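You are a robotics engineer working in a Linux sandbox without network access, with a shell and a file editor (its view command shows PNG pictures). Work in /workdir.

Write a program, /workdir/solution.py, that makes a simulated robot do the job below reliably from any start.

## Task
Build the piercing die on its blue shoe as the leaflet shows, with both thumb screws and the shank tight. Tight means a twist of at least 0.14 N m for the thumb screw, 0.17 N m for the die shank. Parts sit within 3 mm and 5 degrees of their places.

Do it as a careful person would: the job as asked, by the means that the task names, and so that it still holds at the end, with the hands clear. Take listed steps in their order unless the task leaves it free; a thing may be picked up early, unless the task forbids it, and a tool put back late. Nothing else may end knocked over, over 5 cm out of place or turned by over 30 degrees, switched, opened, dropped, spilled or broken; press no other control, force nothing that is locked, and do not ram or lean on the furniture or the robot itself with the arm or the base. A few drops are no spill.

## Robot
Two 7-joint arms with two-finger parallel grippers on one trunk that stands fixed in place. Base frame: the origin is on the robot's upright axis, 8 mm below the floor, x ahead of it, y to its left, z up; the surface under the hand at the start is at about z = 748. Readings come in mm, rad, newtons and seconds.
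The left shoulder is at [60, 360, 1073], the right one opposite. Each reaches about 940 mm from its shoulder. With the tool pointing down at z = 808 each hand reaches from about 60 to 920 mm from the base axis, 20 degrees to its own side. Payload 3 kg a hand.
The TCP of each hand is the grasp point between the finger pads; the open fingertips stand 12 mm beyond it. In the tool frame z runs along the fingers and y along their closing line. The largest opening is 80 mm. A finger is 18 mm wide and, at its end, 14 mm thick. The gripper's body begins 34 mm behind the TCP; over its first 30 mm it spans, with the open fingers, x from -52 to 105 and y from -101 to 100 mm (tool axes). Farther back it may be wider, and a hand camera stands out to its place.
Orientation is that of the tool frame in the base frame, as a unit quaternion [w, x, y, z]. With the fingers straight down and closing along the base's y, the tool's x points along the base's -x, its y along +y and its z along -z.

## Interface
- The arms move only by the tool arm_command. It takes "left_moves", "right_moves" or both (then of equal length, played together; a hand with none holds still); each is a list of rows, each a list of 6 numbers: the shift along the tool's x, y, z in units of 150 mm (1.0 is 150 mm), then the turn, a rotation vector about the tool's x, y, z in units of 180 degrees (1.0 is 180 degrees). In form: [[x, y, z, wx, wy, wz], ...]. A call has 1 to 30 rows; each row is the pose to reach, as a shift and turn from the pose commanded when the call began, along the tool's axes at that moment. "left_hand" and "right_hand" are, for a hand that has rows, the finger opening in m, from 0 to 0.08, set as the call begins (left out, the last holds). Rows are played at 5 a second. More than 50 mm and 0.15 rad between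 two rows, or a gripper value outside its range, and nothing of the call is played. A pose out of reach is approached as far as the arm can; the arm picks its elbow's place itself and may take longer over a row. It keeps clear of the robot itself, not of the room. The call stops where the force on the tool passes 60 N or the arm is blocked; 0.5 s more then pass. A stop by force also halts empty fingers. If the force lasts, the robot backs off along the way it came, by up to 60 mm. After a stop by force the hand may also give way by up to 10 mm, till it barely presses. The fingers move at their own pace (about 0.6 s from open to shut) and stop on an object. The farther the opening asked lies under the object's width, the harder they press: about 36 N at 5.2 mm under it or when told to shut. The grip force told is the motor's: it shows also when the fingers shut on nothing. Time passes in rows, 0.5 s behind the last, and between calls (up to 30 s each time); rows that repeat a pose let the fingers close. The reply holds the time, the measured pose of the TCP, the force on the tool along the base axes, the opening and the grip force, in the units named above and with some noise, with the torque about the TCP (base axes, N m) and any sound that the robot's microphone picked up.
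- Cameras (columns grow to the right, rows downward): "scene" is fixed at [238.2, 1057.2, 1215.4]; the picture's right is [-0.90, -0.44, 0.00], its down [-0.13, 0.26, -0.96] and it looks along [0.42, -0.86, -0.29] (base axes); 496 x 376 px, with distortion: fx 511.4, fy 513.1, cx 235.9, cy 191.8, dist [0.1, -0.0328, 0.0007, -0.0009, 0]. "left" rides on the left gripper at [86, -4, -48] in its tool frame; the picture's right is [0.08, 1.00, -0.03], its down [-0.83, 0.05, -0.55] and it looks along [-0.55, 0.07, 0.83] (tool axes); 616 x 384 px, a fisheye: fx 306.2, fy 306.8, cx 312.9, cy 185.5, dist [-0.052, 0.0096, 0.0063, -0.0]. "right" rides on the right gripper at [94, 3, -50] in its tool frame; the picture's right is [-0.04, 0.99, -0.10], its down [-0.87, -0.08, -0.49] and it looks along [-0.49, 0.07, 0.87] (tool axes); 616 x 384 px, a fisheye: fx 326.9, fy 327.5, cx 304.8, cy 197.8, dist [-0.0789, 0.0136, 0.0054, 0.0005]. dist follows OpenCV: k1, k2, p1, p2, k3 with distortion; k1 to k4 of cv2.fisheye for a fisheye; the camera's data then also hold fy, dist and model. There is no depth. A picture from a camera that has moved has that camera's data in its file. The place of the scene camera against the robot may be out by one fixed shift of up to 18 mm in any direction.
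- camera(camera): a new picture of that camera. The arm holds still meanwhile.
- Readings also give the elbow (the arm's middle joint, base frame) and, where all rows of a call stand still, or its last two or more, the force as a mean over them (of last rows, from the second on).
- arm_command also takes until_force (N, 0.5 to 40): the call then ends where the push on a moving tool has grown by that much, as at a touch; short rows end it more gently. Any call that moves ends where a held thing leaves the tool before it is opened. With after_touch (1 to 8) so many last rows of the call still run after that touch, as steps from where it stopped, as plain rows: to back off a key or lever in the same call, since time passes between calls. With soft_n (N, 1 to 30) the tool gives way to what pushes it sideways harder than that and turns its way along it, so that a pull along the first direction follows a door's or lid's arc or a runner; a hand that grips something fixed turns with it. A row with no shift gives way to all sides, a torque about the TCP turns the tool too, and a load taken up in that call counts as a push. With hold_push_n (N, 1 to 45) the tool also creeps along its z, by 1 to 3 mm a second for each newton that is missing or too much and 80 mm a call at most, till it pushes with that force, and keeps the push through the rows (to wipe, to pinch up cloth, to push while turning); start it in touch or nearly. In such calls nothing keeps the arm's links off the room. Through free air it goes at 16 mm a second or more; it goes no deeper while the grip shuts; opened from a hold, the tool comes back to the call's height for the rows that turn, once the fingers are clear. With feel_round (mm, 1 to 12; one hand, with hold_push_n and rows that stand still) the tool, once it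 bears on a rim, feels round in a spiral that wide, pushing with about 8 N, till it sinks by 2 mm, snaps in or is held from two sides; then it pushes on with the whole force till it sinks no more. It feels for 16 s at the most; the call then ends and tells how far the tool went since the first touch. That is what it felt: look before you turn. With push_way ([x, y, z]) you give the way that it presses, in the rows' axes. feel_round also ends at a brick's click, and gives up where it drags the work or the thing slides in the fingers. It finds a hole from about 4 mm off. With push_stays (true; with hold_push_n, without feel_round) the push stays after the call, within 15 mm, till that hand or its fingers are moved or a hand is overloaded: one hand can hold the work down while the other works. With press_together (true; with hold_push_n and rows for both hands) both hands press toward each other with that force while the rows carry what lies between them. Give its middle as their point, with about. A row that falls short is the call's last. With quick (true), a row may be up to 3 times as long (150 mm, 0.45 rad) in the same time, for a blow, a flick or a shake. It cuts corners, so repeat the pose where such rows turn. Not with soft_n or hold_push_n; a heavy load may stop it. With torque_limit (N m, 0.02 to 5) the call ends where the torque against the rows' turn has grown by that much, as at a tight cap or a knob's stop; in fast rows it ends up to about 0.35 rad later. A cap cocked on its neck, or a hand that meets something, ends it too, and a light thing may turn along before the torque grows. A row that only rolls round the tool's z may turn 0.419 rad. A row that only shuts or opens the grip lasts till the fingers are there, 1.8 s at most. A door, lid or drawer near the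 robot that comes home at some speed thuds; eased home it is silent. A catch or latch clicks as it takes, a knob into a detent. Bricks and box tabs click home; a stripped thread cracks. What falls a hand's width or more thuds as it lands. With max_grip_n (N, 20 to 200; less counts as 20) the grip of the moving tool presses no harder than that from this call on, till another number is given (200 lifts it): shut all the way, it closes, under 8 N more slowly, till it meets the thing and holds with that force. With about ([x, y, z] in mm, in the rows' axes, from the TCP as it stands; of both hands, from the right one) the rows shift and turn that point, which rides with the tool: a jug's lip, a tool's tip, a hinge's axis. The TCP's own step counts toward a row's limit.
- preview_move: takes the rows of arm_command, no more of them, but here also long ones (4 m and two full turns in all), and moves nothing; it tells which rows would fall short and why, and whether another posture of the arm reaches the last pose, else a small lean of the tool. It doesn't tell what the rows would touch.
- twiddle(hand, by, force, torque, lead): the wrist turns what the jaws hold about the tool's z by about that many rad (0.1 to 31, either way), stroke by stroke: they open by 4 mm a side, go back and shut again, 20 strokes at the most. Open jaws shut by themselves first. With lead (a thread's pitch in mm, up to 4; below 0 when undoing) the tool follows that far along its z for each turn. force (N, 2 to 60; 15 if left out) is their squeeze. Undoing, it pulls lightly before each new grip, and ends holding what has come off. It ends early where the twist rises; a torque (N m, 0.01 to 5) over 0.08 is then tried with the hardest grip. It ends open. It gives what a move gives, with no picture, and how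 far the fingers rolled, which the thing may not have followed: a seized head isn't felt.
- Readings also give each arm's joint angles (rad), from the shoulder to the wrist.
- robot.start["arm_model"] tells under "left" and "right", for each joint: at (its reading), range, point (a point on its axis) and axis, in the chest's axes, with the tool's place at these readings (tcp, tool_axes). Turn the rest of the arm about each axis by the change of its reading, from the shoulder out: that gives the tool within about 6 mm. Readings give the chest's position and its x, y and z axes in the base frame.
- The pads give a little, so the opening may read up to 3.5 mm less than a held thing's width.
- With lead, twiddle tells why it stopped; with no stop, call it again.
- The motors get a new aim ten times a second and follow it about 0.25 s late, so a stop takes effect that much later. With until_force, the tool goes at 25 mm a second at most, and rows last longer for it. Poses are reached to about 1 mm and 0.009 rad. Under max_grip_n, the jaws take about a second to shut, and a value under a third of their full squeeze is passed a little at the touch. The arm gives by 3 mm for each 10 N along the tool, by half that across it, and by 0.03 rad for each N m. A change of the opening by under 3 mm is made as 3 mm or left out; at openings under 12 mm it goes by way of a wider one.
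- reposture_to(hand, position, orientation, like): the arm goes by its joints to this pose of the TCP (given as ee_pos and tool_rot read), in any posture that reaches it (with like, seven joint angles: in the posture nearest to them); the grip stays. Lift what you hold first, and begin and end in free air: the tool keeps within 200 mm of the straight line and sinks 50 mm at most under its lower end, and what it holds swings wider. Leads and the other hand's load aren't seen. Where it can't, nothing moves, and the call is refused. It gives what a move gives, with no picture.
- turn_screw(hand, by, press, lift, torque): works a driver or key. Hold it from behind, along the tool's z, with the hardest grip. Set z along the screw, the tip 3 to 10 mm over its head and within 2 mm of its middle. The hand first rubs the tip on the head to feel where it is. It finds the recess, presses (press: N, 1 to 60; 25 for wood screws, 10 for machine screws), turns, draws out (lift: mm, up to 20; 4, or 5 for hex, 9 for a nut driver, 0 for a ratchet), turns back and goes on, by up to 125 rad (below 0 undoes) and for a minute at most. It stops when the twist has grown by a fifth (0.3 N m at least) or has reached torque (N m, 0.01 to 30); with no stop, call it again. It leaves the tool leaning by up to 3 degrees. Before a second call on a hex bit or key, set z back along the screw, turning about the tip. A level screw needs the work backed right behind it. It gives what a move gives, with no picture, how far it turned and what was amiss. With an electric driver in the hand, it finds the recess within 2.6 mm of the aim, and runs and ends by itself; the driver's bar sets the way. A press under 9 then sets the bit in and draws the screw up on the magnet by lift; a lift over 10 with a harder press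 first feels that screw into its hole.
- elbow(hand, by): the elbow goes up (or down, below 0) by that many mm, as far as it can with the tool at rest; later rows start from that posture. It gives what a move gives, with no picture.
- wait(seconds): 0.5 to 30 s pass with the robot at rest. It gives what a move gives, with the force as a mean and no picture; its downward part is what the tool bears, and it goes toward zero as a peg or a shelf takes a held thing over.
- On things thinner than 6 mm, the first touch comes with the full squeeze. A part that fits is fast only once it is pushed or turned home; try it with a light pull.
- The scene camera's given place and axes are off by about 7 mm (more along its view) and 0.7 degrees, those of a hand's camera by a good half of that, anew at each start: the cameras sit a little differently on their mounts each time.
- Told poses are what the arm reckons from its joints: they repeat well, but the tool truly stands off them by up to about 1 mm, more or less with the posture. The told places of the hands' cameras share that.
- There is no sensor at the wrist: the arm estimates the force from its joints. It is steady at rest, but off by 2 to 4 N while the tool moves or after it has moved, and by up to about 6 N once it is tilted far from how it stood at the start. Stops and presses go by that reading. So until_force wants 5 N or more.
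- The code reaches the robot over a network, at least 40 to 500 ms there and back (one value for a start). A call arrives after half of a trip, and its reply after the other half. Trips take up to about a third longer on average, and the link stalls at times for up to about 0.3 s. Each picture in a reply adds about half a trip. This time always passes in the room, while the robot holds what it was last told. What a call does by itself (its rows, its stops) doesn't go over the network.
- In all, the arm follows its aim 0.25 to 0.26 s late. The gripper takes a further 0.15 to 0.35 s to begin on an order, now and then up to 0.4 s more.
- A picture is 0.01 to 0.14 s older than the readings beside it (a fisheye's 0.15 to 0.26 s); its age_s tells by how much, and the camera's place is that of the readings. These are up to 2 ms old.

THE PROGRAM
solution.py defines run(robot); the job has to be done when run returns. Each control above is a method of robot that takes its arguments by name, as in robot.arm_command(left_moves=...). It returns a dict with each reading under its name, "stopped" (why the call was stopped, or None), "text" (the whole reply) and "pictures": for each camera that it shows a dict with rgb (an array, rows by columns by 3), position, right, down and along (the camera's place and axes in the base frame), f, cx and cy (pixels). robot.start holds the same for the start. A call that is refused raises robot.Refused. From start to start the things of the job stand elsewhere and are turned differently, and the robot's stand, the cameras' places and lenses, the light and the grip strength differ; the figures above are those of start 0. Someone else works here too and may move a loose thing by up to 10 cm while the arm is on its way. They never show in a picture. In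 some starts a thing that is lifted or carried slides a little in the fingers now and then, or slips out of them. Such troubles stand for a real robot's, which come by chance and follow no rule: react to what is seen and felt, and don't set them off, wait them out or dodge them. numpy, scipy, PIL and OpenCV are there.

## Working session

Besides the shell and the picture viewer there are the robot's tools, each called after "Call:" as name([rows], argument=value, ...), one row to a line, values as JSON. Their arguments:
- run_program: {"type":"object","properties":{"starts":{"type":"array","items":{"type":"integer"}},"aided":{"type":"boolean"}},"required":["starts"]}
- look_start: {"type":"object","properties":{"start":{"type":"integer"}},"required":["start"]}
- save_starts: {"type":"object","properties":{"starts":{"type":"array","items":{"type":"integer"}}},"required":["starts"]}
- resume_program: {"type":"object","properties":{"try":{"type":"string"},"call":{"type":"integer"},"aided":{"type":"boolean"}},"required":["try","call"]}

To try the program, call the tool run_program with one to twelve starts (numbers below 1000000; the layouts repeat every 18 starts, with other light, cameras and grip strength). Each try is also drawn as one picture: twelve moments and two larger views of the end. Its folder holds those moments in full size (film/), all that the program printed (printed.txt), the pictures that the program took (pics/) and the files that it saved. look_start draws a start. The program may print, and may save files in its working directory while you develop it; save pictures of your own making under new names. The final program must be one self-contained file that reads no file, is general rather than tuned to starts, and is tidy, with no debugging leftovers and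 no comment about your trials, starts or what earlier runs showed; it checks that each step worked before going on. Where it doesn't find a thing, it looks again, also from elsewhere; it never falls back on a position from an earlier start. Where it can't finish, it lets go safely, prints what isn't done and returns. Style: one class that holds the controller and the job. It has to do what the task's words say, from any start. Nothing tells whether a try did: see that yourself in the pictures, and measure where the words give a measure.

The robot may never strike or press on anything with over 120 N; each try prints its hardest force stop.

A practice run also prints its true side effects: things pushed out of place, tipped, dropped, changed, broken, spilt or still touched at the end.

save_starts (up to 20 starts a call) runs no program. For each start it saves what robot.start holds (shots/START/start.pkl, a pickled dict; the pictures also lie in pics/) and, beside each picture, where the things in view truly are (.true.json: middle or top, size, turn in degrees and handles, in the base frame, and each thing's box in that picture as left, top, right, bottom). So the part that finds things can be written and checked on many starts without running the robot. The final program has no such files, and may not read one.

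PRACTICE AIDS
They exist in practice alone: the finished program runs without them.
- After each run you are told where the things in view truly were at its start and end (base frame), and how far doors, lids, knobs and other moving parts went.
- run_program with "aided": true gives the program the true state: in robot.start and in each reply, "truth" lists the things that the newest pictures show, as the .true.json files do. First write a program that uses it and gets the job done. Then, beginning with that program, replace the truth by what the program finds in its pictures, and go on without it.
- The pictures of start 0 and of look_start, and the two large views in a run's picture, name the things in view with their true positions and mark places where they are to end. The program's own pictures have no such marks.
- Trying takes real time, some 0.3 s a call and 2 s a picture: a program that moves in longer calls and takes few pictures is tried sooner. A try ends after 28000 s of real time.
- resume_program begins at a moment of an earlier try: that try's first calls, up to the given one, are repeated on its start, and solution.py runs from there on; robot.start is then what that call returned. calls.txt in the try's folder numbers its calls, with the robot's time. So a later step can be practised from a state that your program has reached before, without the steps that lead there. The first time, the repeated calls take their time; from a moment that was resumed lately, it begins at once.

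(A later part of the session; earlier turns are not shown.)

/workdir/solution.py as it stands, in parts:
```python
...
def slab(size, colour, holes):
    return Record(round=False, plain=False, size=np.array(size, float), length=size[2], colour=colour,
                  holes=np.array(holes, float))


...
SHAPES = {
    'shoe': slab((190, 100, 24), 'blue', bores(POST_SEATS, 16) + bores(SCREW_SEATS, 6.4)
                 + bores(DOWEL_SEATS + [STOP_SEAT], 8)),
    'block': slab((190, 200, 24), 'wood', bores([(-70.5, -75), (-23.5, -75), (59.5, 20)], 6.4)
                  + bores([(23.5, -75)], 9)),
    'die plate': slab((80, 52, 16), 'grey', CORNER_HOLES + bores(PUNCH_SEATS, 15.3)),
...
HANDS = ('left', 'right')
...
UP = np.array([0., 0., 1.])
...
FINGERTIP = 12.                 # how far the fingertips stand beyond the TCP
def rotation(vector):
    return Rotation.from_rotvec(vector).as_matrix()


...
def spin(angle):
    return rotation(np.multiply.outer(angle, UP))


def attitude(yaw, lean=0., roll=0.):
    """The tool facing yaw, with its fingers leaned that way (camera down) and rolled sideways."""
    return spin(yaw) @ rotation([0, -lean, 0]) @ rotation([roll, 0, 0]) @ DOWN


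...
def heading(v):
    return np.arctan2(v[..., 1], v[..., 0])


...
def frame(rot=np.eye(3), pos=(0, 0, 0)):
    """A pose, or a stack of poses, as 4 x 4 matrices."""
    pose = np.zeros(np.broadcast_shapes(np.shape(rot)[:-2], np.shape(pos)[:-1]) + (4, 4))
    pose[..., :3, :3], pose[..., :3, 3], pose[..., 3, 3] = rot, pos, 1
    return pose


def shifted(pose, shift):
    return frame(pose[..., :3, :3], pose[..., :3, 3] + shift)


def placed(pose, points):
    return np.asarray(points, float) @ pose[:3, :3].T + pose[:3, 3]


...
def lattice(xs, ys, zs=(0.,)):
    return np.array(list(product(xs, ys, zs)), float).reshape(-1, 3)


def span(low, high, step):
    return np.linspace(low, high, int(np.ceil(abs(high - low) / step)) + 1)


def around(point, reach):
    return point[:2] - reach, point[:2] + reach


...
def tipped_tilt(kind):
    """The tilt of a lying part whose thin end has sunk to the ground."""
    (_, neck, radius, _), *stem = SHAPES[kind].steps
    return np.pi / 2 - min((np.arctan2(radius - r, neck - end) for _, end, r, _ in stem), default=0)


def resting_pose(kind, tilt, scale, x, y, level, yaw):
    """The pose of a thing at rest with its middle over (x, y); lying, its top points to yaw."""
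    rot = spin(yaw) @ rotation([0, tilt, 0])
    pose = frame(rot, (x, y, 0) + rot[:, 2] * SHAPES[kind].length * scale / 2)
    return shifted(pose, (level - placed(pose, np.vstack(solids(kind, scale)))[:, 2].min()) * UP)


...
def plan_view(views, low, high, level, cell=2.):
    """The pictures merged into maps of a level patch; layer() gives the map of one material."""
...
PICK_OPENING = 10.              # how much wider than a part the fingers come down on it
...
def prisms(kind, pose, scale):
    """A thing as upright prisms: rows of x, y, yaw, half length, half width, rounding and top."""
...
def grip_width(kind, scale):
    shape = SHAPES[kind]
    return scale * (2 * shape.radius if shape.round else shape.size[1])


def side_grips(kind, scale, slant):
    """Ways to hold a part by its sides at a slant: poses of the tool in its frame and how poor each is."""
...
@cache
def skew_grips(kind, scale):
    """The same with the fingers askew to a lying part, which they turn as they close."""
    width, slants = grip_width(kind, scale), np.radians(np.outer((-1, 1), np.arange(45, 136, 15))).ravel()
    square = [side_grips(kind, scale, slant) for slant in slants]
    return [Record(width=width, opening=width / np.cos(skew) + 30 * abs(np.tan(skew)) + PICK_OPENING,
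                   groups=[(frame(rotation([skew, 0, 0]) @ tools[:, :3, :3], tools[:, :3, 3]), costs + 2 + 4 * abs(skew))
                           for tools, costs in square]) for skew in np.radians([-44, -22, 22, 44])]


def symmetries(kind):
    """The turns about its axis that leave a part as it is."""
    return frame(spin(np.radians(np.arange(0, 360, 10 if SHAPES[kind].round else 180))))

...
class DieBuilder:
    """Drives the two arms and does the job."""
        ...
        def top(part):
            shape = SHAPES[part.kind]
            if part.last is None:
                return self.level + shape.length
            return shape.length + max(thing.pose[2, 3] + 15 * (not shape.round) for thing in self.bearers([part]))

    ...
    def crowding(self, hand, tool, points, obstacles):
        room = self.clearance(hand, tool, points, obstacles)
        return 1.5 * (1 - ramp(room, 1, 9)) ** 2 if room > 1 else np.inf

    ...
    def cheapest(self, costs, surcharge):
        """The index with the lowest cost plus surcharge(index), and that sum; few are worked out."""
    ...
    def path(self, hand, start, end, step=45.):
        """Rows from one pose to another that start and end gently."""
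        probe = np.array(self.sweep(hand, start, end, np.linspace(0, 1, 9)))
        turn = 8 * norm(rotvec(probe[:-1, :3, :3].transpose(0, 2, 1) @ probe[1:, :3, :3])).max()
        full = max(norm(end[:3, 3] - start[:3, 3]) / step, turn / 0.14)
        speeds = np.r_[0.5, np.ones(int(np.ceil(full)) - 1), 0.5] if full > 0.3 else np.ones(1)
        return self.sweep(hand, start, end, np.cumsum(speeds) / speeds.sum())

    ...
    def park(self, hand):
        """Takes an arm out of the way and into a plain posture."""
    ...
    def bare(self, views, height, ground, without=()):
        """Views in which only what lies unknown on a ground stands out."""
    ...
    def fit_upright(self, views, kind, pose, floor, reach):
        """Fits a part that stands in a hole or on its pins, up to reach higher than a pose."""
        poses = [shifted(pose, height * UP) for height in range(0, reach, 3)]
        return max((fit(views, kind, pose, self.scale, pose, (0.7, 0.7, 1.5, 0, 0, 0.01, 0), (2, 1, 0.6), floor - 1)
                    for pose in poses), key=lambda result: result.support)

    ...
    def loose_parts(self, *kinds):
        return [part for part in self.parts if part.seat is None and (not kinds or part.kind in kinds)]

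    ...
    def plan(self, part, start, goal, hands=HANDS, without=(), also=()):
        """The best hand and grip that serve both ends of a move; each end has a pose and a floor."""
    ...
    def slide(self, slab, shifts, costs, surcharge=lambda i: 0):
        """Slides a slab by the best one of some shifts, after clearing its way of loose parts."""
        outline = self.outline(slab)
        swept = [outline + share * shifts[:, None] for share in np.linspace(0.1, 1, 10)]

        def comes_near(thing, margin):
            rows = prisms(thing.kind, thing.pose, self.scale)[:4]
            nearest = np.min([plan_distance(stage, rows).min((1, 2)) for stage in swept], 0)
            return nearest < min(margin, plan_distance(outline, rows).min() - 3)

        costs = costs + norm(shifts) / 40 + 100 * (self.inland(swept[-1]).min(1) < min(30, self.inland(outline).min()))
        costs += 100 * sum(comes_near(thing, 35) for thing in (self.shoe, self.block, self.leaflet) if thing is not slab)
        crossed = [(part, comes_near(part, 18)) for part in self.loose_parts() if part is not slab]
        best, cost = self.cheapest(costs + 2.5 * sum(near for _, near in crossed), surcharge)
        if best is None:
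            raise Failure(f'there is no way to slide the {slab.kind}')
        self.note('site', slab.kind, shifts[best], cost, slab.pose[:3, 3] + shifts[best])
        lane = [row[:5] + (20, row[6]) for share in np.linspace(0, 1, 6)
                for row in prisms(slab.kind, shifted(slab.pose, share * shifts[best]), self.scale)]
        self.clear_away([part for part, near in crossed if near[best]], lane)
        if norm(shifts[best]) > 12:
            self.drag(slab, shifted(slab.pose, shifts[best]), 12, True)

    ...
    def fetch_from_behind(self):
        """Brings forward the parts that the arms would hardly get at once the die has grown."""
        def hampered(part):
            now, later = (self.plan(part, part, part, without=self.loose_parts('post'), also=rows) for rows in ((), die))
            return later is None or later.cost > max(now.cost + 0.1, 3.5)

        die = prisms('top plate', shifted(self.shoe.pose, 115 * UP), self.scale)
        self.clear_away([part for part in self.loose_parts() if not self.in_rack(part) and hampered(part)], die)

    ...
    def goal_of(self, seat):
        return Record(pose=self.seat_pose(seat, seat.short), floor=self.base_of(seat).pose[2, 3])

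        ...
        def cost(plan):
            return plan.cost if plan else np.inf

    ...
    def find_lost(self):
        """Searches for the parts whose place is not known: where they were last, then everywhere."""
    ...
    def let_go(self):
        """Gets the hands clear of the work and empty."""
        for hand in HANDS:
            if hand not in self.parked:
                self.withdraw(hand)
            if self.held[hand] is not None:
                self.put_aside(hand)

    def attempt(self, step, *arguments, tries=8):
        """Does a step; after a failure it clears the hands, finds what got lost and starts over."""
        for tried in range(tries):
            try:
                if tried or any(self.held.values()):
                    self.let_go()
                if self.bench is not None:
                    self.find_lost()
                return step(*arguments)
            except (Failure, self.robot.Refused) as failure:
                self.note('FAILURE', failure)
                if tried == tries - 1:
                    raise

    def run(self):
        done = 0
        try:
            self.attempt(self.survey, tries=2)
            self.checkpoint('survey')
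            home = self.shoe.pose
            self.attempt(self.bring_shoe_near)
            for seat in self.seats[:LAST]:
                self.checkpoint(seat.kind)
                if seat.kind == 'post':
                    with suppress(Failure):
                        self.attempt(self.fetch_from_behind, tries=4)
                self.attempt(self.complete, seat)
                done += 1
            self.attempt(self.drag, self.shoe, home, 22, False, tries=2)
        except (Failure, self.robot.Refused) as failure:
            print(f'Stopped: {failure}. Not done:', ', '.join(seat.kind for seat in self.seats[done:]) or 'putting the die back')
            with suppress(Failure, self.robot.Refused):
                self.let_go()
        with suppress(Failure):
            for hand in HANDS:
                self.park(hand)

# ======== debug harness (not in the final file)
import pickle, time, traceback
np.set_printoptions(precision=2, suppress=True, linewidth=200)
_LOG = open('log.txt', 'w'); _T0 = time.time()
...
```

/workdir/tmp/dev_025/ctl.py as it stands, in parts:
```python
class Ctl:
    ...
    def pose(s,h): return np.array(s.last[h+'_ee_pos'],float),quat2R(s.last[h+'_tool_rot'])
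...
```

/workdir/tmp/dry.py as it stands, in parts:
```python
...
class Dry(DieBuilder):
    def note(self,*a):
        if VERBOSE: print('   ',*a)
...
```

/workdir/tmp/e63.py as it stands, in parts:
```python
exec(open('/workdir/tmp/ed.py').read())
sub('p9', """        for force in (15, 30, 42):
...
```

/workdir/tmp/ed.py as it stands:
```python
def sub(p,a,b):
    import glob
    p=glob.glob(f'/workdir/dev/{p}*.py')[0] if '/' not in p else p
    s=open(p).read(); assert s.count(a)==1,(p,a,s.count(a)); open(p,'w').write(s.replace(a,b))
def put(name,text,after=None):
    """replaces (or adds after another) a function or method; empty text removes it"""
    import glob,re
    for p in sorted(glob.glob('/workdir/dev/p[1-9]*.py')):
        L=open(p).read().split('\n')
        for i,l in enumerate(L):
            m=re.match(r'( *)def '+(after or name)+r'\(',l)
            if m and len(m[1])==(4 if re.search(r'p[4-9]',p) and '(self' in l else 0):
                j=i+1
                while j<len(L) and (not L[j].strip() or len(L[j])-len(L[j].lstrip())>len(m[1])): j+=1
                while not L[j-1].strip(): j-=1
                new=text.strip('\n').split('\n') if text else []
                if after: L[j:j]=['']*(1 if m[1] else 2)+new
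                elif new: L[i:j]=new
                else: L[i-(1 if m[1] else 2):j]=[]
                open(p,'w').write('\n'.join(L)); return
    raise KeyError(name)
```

View /workdir/runs/026_start265/film.png

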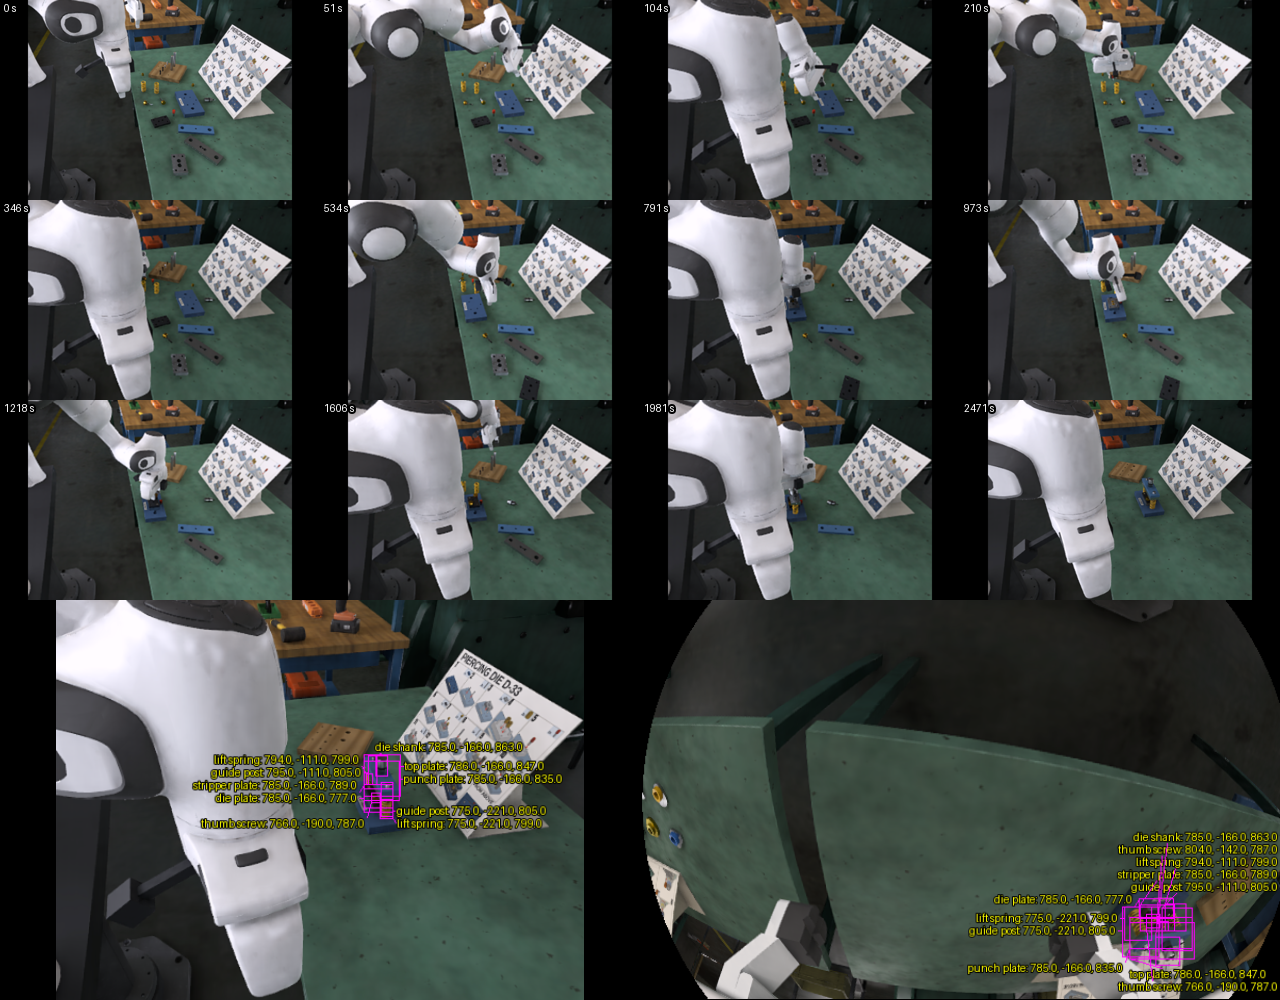

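```bash
cd /workdir && python - <<'EOF'
import cv2,glob,numpy as np
out=[]
for d in sorted(glob.glob('/workdir/runs/02[2456]_start*')):
    im=cv2.imread(sorted(glob.glob(d+'/film/*'))[0])
    big=cv2.resize(im,None,fx=3,fy=3,interpolation=cv2.INTER_CUBIC)
    hsv=cv2.cvtColor(big,cv2.COLOR_BGR2HSV)
    m=((hsv[...,1]<60)&(hsv[...,2]>165)).astype('uint8'); m[:,:1120]=0
    m=cv2.morphologyEx(m,cv2.MORPH_CLOSE,np.ones((7,7)))
    cs=cv2.findContours(m,cv2.RETR_EXTERNAL,cv2.CHAIN_APPROX_SIMPLE)[0]
    c=cv2.convexHull(max(cs,key=cv2.contourArea))
    for e in range(5,200,3):
        q=cv2.approxPolyDP(c,e,True)
        if len(q)<=4: break
    if len(q)!=4: continue
    q=q[:,0].astype('float32'); q=np.roll(q,-q[:,1].argmin(),0)
    H=cv2.getPerspectiveTransform(q,np.float32([(0,0),(310,0),(310,220),(0,220)]))
    w=cv2.warpPerspective(big,H,(310,220)); cv2.putText(w,d[-3:],(260,16),0,.5,(0,0,255),2); out.append(w)
out=out[:30]
while len(out)%6: out.append(0*out[0])
cv2.imwrite('/workdir/tmp/m.png',np.vstack([np.hstack(out[i:i+6]) for i in range(0,len(out),6)]))
EOF
```

```text
(no output)
```

View /workdir/tmp/m.png

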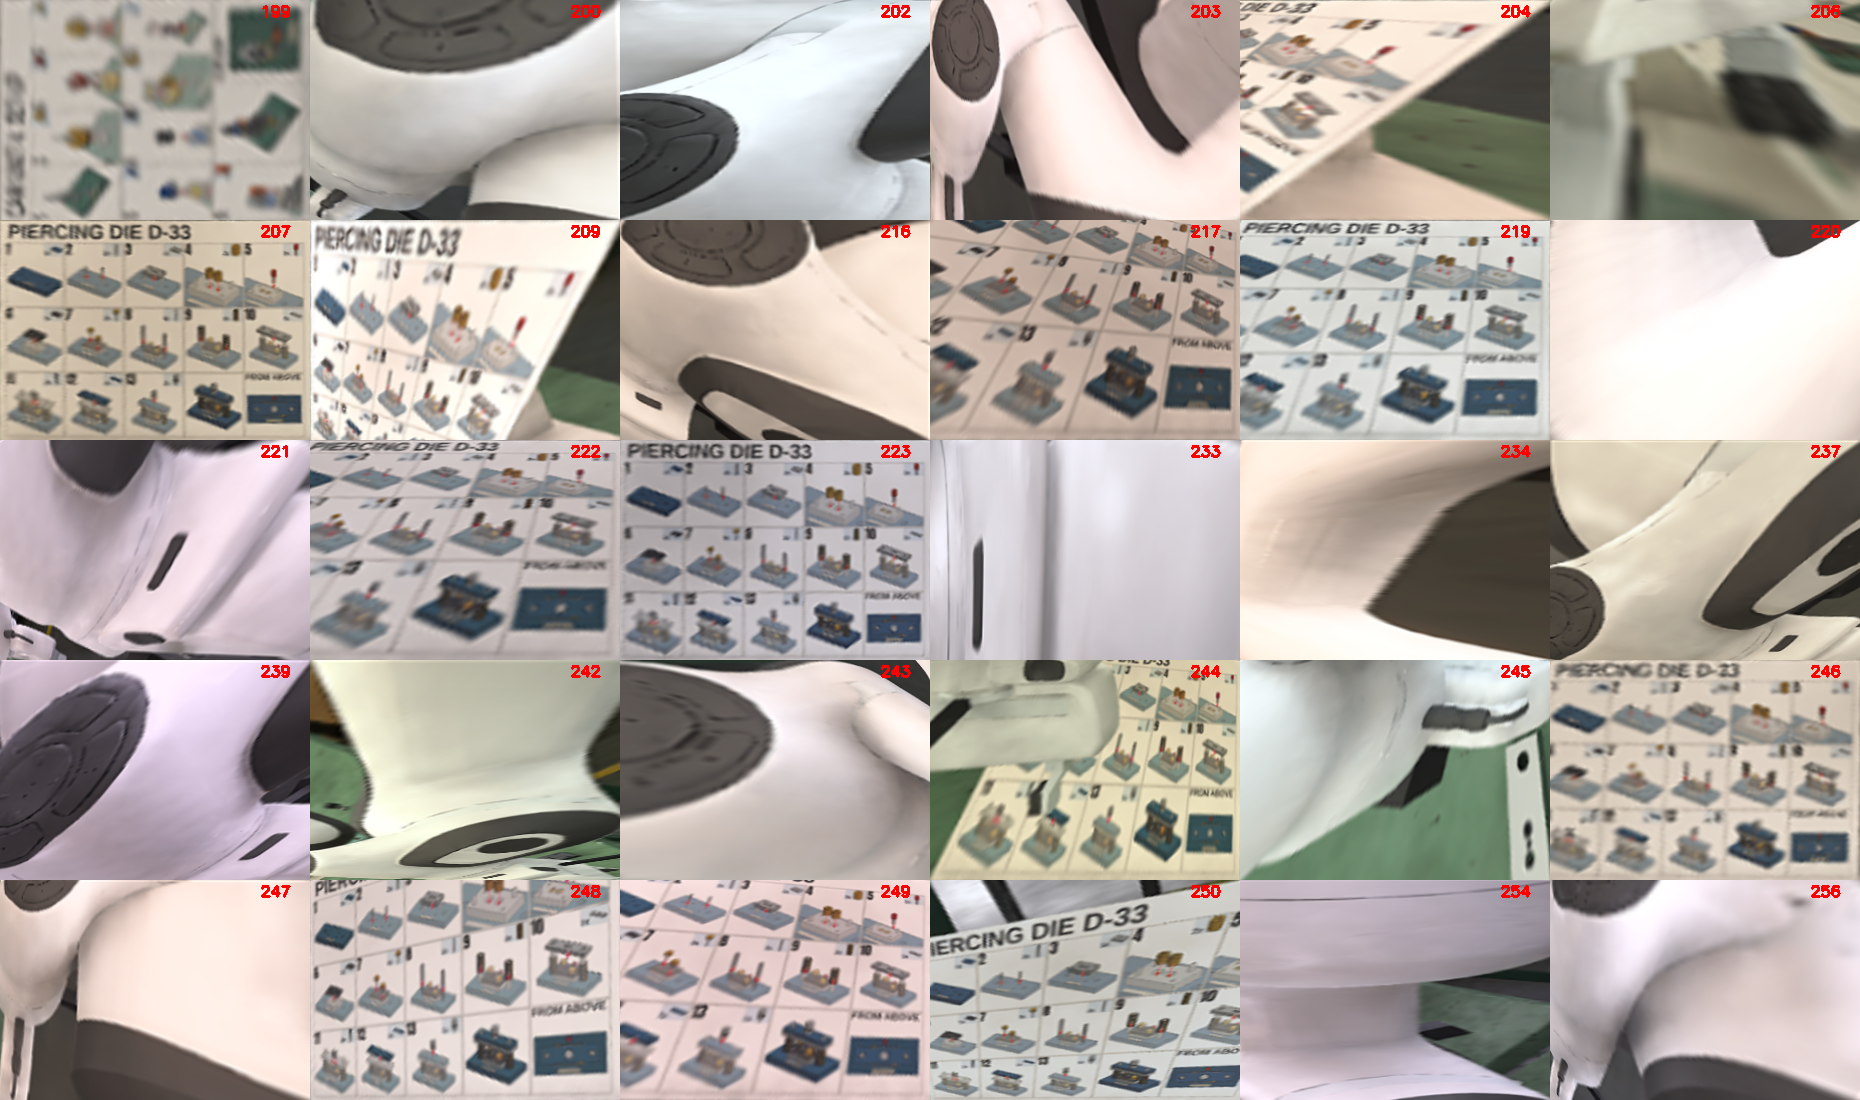

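```bash
cd /workdir && cat > tmp/e64.py <<'EOF'
exec(open('/workdir/tmp/ed.py').read())
put('attempt', '''
    def attempt(self, step, *arguments, tries=8):
        """Does a step; after a failure it clears the hands, finds what got lost and starts over."""
        for tried in range(tries):
            try:
                if tried or any(self.held.values()):
                    self.let_go()
                if step != self.survey:
                    self.find_lost()
                return step(*arguments)
            except Exception as failure:
                self.note('FAILURE', failure if isinstance(failure, Failure) else traceback.format_exc())
                if tried == tries - 1:
                    raise
                print(f'At {self.reading["time"]:.0f} s: {failure}; trying again.')
''')
put('run', '''
    def run(self):
        done = 0
        try:
            self.attempt(self.survey, tries=3)
            self.checkpoint('survey')
            home = self.shoe.pose
            self.attempt(self.bring_shoe_near)
            for seat in self.seats:
                self.checkpoint(seat.kind)
                if seat.kind == 'post':
                    with suppress(Failure):
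                        self.attempt(self.fetch_from_behind, tries=4)
                self.attempt(self.complete, seat)
                done += 1
            self.attempt(self.drag, self.shoe, home, 22, False, tries=2)
            print('The die is built, with both thumb screws and the shank tight.')
        except Exception as failure:
            left = ', '.join(seat.kind for seat in self.seats[done:]) or 'putting the die back'
            print(f'Stopped: {failure}. Not done: {left}.')
            with suppress(Failure, self.robot.Refused):
                self.let_go()
        for hand in HANDS:
            with suppress(Failure, self.robot.Refused):
                self.park(hand)
''')
EOF
python tmp/e64.py
cat > final.sh <<'EOF'
#!/bin/sh
cd /workdir && { cat dev/p[1-9]*.py | grep -v -E '^\s*self\.(note|checkpoint)\(|^        old = slab.pose$'; printf '\n\ndef run(robot):\n    DieBuilder(robot).run()\n'; } > solution.py
python -m py_compile solution.py && wc -l solution.py
EOF
chmod +x final.sh; ./final.sh; awk 'length>120{print NR": "$0}' solution.py; python -m pyflakes solution.py 2>&1 | head; grep -n -i "truth\|note\|spy\|debug\|LAST\|trial" solution.py; python - <<'EOF'
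import ast,re
src=open('/workdir/solution.py').read(); t=ast.parse(src)
for n in ast.walk(t):
    if isinstance(n,ast.FunctionDef):
        if len(re.findall(r'\b'+n.name+r'\b',src))<2: print('unused def',n.name)
        st={x.id for x in ast.walk(n) if isinstance(x,ast.Name) and isinstance(x.ctx,ast.Store)}|{a.arg for a in n.args.args}
        ld={x.id for x in ast.walk(n) if isinstance(x,ast.Name) and isinstance(x.ctx,ast.Load)}
        if st-ld-{'_'}: print(n.name,st-ld-{'_'})
for n in t.body:
    if isinstance(n,ast.Assign):
        for x in ast.walk(n.targets[0]):
            if isinstance(x,ast.Name) and len(re.findall(r'\b'+x.id+r'\b',src))<2: print('unused',x.id)
EOF
```

```text
2087 solution.py
298:     return [0] if not SHAPES[kind].round else [0, np.pi / 2] if kind in ('button', 'spring', 'stop pin') else [np.pi / 2]
322:         underside = placed(pose, lattice(*(span(-side / 2, side / 2, 4) for side in shape.size[:2]), [-shape.length]) * scale)
696:                    groups=[(frame(rotation([skew, 0, 0]) @ tools[:, :3, :3], tools[:, :3, 3]), costs + 2 + 4 * abs(skew))
943:         return [pose for start, end in zip((self.aim[hand], *goals), goals) for pose in self.path(hand, start, end, step)]
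1188:         """Fits a thing that rests level, or else askew. Long lying parts have vague edges: from near, colour counts too."""
1230:         poses = [resting_pose(kind, t, self.scale, x, y, floor, yaw) for t in {tilt, tipped_tilt(kind) if lying else tilt}]
1285:             surface.plan = plan_view(self.bare(views, surface.floor, surface.ground), *surface.area, surface.floor, cell)
1324:                 found.append(Record(area=around(thing.pose[:3, 3], 160), floor=thing.pose[2, 3], ground=ground, thing=thing))
1452:             return self.cheapest(strains[i, end], lambda j: self.crowding(hand, tools[i, end, j], bodies[end], obstacles))
1582:         grid = lattice(span(440, 830, 15), span(min(here[1], middle - 400), max(here[1], middle + 420), 15), [self.level])
1596:                     spots.append(Record(pose=resting_pose(part.kind, tilt, self.scale, *grid[i], yaw), floor=self.level))
1700:         tools = frame(np.array([attitude(heading(ahead), lean) for lean in leans]), contacts) @ frame(pos=(9, 0, -FINGERTIP))
1702:         gap, given_way = np.clip(2 * half[1 - axis] - 42, 0, 80), prisms(slab.kind, shifted(slab.pose, 10 * ahead), self.scale)
1753:         costs += 100 * sum(comes_near(thing, 35) for thing in (self.shoe, self.block, self.leaflet) if thing is not slab)
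1814:             now, later = (self.plan(part, part, part, without=self.loose_parts('post'), also=rows) for rows in ((), die))
1964:         result = self.fit_upright(self.bare(views, part.pose[2, 3], [], [part]), part.kind, part.pose, floor, seat.short + 10)
1994:         return min(((part, self.plan(part, part, self.goal_of(seat))) for part in parts), key=lambda option: cost(option[1]))
python3.13: No module named pyflakes
725:        self.parts = [Record(kind=seat.kind, pose=None, floor=None, ground=None, last=None, missed=False,
779:        """The last joint's angle from the middle of its range, anticlockwise from above."""
812:            if part.last is None:
899:            self.held[hand], part.pose, part.last = None, None, self.tool(hand)[:3, 3]
922:        """Poses between two, turning the way that the last joint's range allows."""
1233:        if any(part.last is not None for part in self.lost_parts()) and (lying or not SHAPES[kind].round):
1291:                if len(surfaces) > 1 and any(part.last is not None for part in missing):
1321:        for thing in self.bearers([part for part in self.lost_parts() if part.last is not None]):
1503:            part.last, part.pose = part.pose[:3, 3], None
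1842:        part.last, part.pose, part.seat, seat.part = part.pose[:3, 3], pose, None, None
1990:        parts = [part for part in parts if part.last is not None and part.floor > self.level + 2] or parts
2023:        """Searches for the parts whose place is not known: where they were last, then everywhere."""
2031:                part.last, part.pose = part.pose[:3, 3], None
2032:        search([part.last for part in self.lost_parts() if part.last is not None], heights=(170, 200, 240, 280))
unused def __init__
cheapest {'self'}
best_views {'self'}
fingertip_height {'self'}
slide {'cost'}
```

```bash
cd /workdir && cat > tmp/e65.py <<'EOF'
exec(open('/workdir/tmp/ed.py').read())
sub('p2', """    return [0] if not SHAPES[kind].round else [0, np.pi / 2] if kind in ('button', 'spring', 'stop pin') else [np.pi / 2]
""", """    if kind in ('button', 'spring', 'stop pin'):
        return [0, np.pi / 2]
    return [np.pi / 2] if SHAPES[kind].round else [0]
""")
sub('p2', """        underside = placed(pose, lattice(*(span(-side / 2, side / 2, 4) for side in shape.size[:2]), [-shape.length]) * scale)
""", """        xs, ys = (span(-side / 2, side / 2, 4) for side in shape.size[:2])
        underside = placed(pose, lattice(xs, ys, [-shape.length]) * scale)
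""")
put('skew_grips', '''
def skew_grips(kind, scale):
    """The same with the fingers askew to a lying part, which they turn as they close."""
    def family(skew):
        groups = [(frame(rotation([skew, 0, 0]) @ tools[:, :3, :3], tools[:, :3, 3]), costs + 2 + 4 * abs(skew))
                  for tools, costs in square]
        return Record(width=width, opening=width / np.cos(skew) + 30 * abs(np.tan(skew)) + PICK_OPENING, groups=groups)

    width, slants = grip_width(kind, scale), np.radians(np.outer((-1, 1), np.arange(45, 136, 15))).ravel()
    square = [side_grips(kind, scale, slant) for slant in slants]
    return [family(skew) for skew in np.radians([-44, -22, 22, 44])]
''')
sub('p4', """        return [pose for start, end in zip((self.aim[hand], *goals), goals) for pose in self.path(hand, start, end, step)]
""", """        legs = zip((self.aim[hand], *goals), goals)
        return [pose for start, end in legs for pose in self.path(hand, start, end, step)]
""")
sub('p6', '''"""Fits a thing that rests level, or else askew. Long lying parts have vague edges: from near, colour counts too."""''',
 '''"""Fits a thing that rests level or askew. Long lying parts have vague edges, so their colour counts too."""''')
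sub('p6', """        poses = [resting_pose(kind, t, self.scale, x, y, floor, yaw) for t in {tilt, tipped_tilt(kind) if lying else tilt}]
""", """        tilts = {tilt, tipped_tilt(kind) if lying else tilt}
        poses = [resting_pose(kind, t, self.scale, x, y, floor, yaw) for t in tilts]
""")
sub('p6', """            surface.plan = plan_view(self.bare(views, surface.floor, surface.ground), *surface.area, surface.floor, cell)
""", """            bare = self.bare(views, surface.floor, surface.ground)
            surface.plan = plan_view(bare, *surface.area, surface.floor, cell)
""")
sub('p6', """                found.append(Record(area=around(thing.pose[:3, 3], 160), floor=thing.pose[2, 3], ground=ground, thing=thing))
""", """                top = thing.pose[:3, 3]
                found.append(Record(area=around(top, 160), floor=top[2], ground=ground, thing=thing))
""")
sub('p7', """            return self.cheapest(strains[i, end], lambda j: self.crowding(hand, tools[i, end, j], bodies[end], obstacles))
""", """            poses = tools[i, end]
            return self.cheapest(strains[i, end], lambda j: self.crowding(hand, poses[j], bodies[end], obstacles))
""")
sub('p8', """        grid = lattice(span(440, 830, 15), span(min(here[1], middle - 400), max(here[1], middle + 420), 15), [self.level])
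""", """        across = span(min(here[1], middle - 400), max(here[1], middle + 420), 15)
        grid = lattice(span(440, 830, 15), across, [self.level])
""")
sub('p8', """                    spots.append(Record(pose=resting_pose(part.kind, tilt, self.scale, *grid[i], yaw), floor=self.level))
""", """                    pose = resting_pose(part.kind, tilt, self.scale, *grid[i], yaw)
                    spots.append(Record(pose=pose, floor=self.level))
""")
sub('p8', """        tools = frame(np.array([attitude(heading(ahead), lean) for lean in leans]), contacts) @ frame(pos=(9, 0, -FINGERTIP))
        tools = np.vstack([tools, tools @ frame(spin(np.pi))])
        gap, given_way = np.clip(2 * half[1 - axis] - 42, 0, 80), prisms(slab.kind, shifted(slab.pose, 10 * ahead), self.scale)
""", """        rots = np.array([attitude(heading(ahead), lean) for lean in leans])
        tools = frame(rots, contacts) @ frame(pos=(9, 0, -FINGERTIP))
        tools, gap = np.vstack([tools, tools @ frame(spin(np.pi))]), np.clip(2 * half[1 - axis] - 42, 0, 80)
        given_way = prisms(slab.kind, shifted(slab.pose, 10 * ahead), self.scale)
""")
sub('p8', """        costs += 100 * sum(comes_near(thing, 35) for thing in (self.shoe, self.block, self.leaflet) if thing is not slab)
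""", """        fixtures = [thing for thing in (self.shoe, self.block, self.leaflet) if thing is not slab]
        costs += 100 * sum(comes_near(thing, 35) for thing in fixtures)
""")
sub('p8', "best, cost = self.cheapest(costs + 2.5", "best, _ = self.cheapest(costs + 2.5")
sub('p8', "shifts[best], cost, slab.pose", "shifts[best], slab.pose")
sub('p8', """            now, later = (self.plan(part, part, part, without=self.loose_parts('post'), also=rows) for rows in ((), die))
""", """            now, later = (self.plan(part, part, part, without=posts, also=rows) for rows in ((), die))
""")
sub('p8', "        die = prisms('top plate', shifted(self.shoe.pose, 115 * UP), self.scale)\n", "        die, posts = prisms('top plate', shifted(self.shoe.pose, 115 * UP), self.scale), self.loose_parts('post')\n")
sub('p9', """        result = self.fit_upright(self.bare(views, part.pose[2, 3], [], [part]), part.kind, part.pose, floor, seat.short + 10)
""", """        views = self.bare(views, part.pose[2, 3], [], [part])
        result = self.fit_upright(views, part.kind, part.pose, floor, seat.short + 10)
""")
sub('p9', """        return min(((part, self.plan(part, part, self.goal_of(seat))) for part in parts), key=lambda option: cost(option[1]))
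""", """        options = [(part, self.plan(part, part, self.goal_of(seat))) for part in parts]
        return min(options, key=lambda option: cost(option[1]))
""")
EOF
python tmp/e65.py && ./final.sh && awk 'length>120{print NR": "$0}' solution.py; sed -n 700,720p solution.py; cp solution.py tmp/final_027.py; python tmp/dry.py 17 12
```

```text
2104 solution.py

    width, slants = grip_width(kind, scale), np.radians(np.outer((-1, 1), np.arange(45, 136, 15))).ravel()
    square = [side_grips(kind, scale, slant) for slant in slants]
    return [family(skew) for skew in np.radians([-44, -22, 22, 44])]


def symmetries(kind):
    """The turns about its axis that leave a part as it is."""
    return frame(spin(np.radians(np.arange(0, 360, 10 if SHAPES[kind].round else 180))))

class Failure(Exception):
    """A step that did not work."""


class DieBuilder:
    """Drives the two arms and does the job."""

    def __init__(self, robot):
        self.robot = robot
        self.reading = robot.start
        chest = np.array(robot.start['chest position'])
17 64 r-screw(end) r-screw(end) rub-shoe rub-shoe rub-shoe rub-shoe r-screw(end) r-screw(end) < > < > shank:6.9SKEW48 r-shank s1 s1 s1
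12 66 r-spring r-spring rub-die plate r-spring r-die plate r-button rub-shoe rub-shoe rub-shoe rub-shoe r-screw(end) < > < > s1 s0 s1
```

```bash
cd /workdir && cat final.sh && head -5 dev/p4_arm.py && grep -n -B3 "^class Failure" solution.py && ps aux | grep python | head
```

```text
#!/bin/sh
cd /workdir && { cat dev/p[1-9]*.py | grep -v -E '^\s*self\.(note|checkpoint)\(|^        old = slab.pose$'; printf '\n\ndef run(robot):\n    DieBuilder(robot).run()\n'; } > solution.py
python -m py_compile solution.py && wc -l solution.py

class Failure(Exception):
    """A step that did not work."""


707-    """The turns about its axis that leave a part as it is."""
708-    return frame(spin(np.radians(np.arange(0, 360, 10 if SHAPES[kind].round else 180))))
709-
710:class Failure(Exception):
agent    11234  0.0  0.0   4320  2656 ?        S    11:31   0:00 grep python
```

```bash
cd /workdir && head -3 dev/p4_arm.py | cat -A | head -3; sed -i '1i\\' dev/p4_arm.py && ./final.sh && grep -n -B4 "^class Failure" solution.py && diff solution.py tmp/final_027.py; grep -n -E "truth|open\(|\.json|pickle|checkpoint|self\.note" solution.py
```

```text
$
class Failure(Exception):$
    """A step that did not work."""$
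2105 solution.py
707-    """The turns about its axis that leave a part as it is."""
708-    return frame(spin(np.radians(np.arange(0, 360, 10 if SHAPES[kind].round else 180))))
709-
710-
711:class Failure(Exception):
710d709
< 
```

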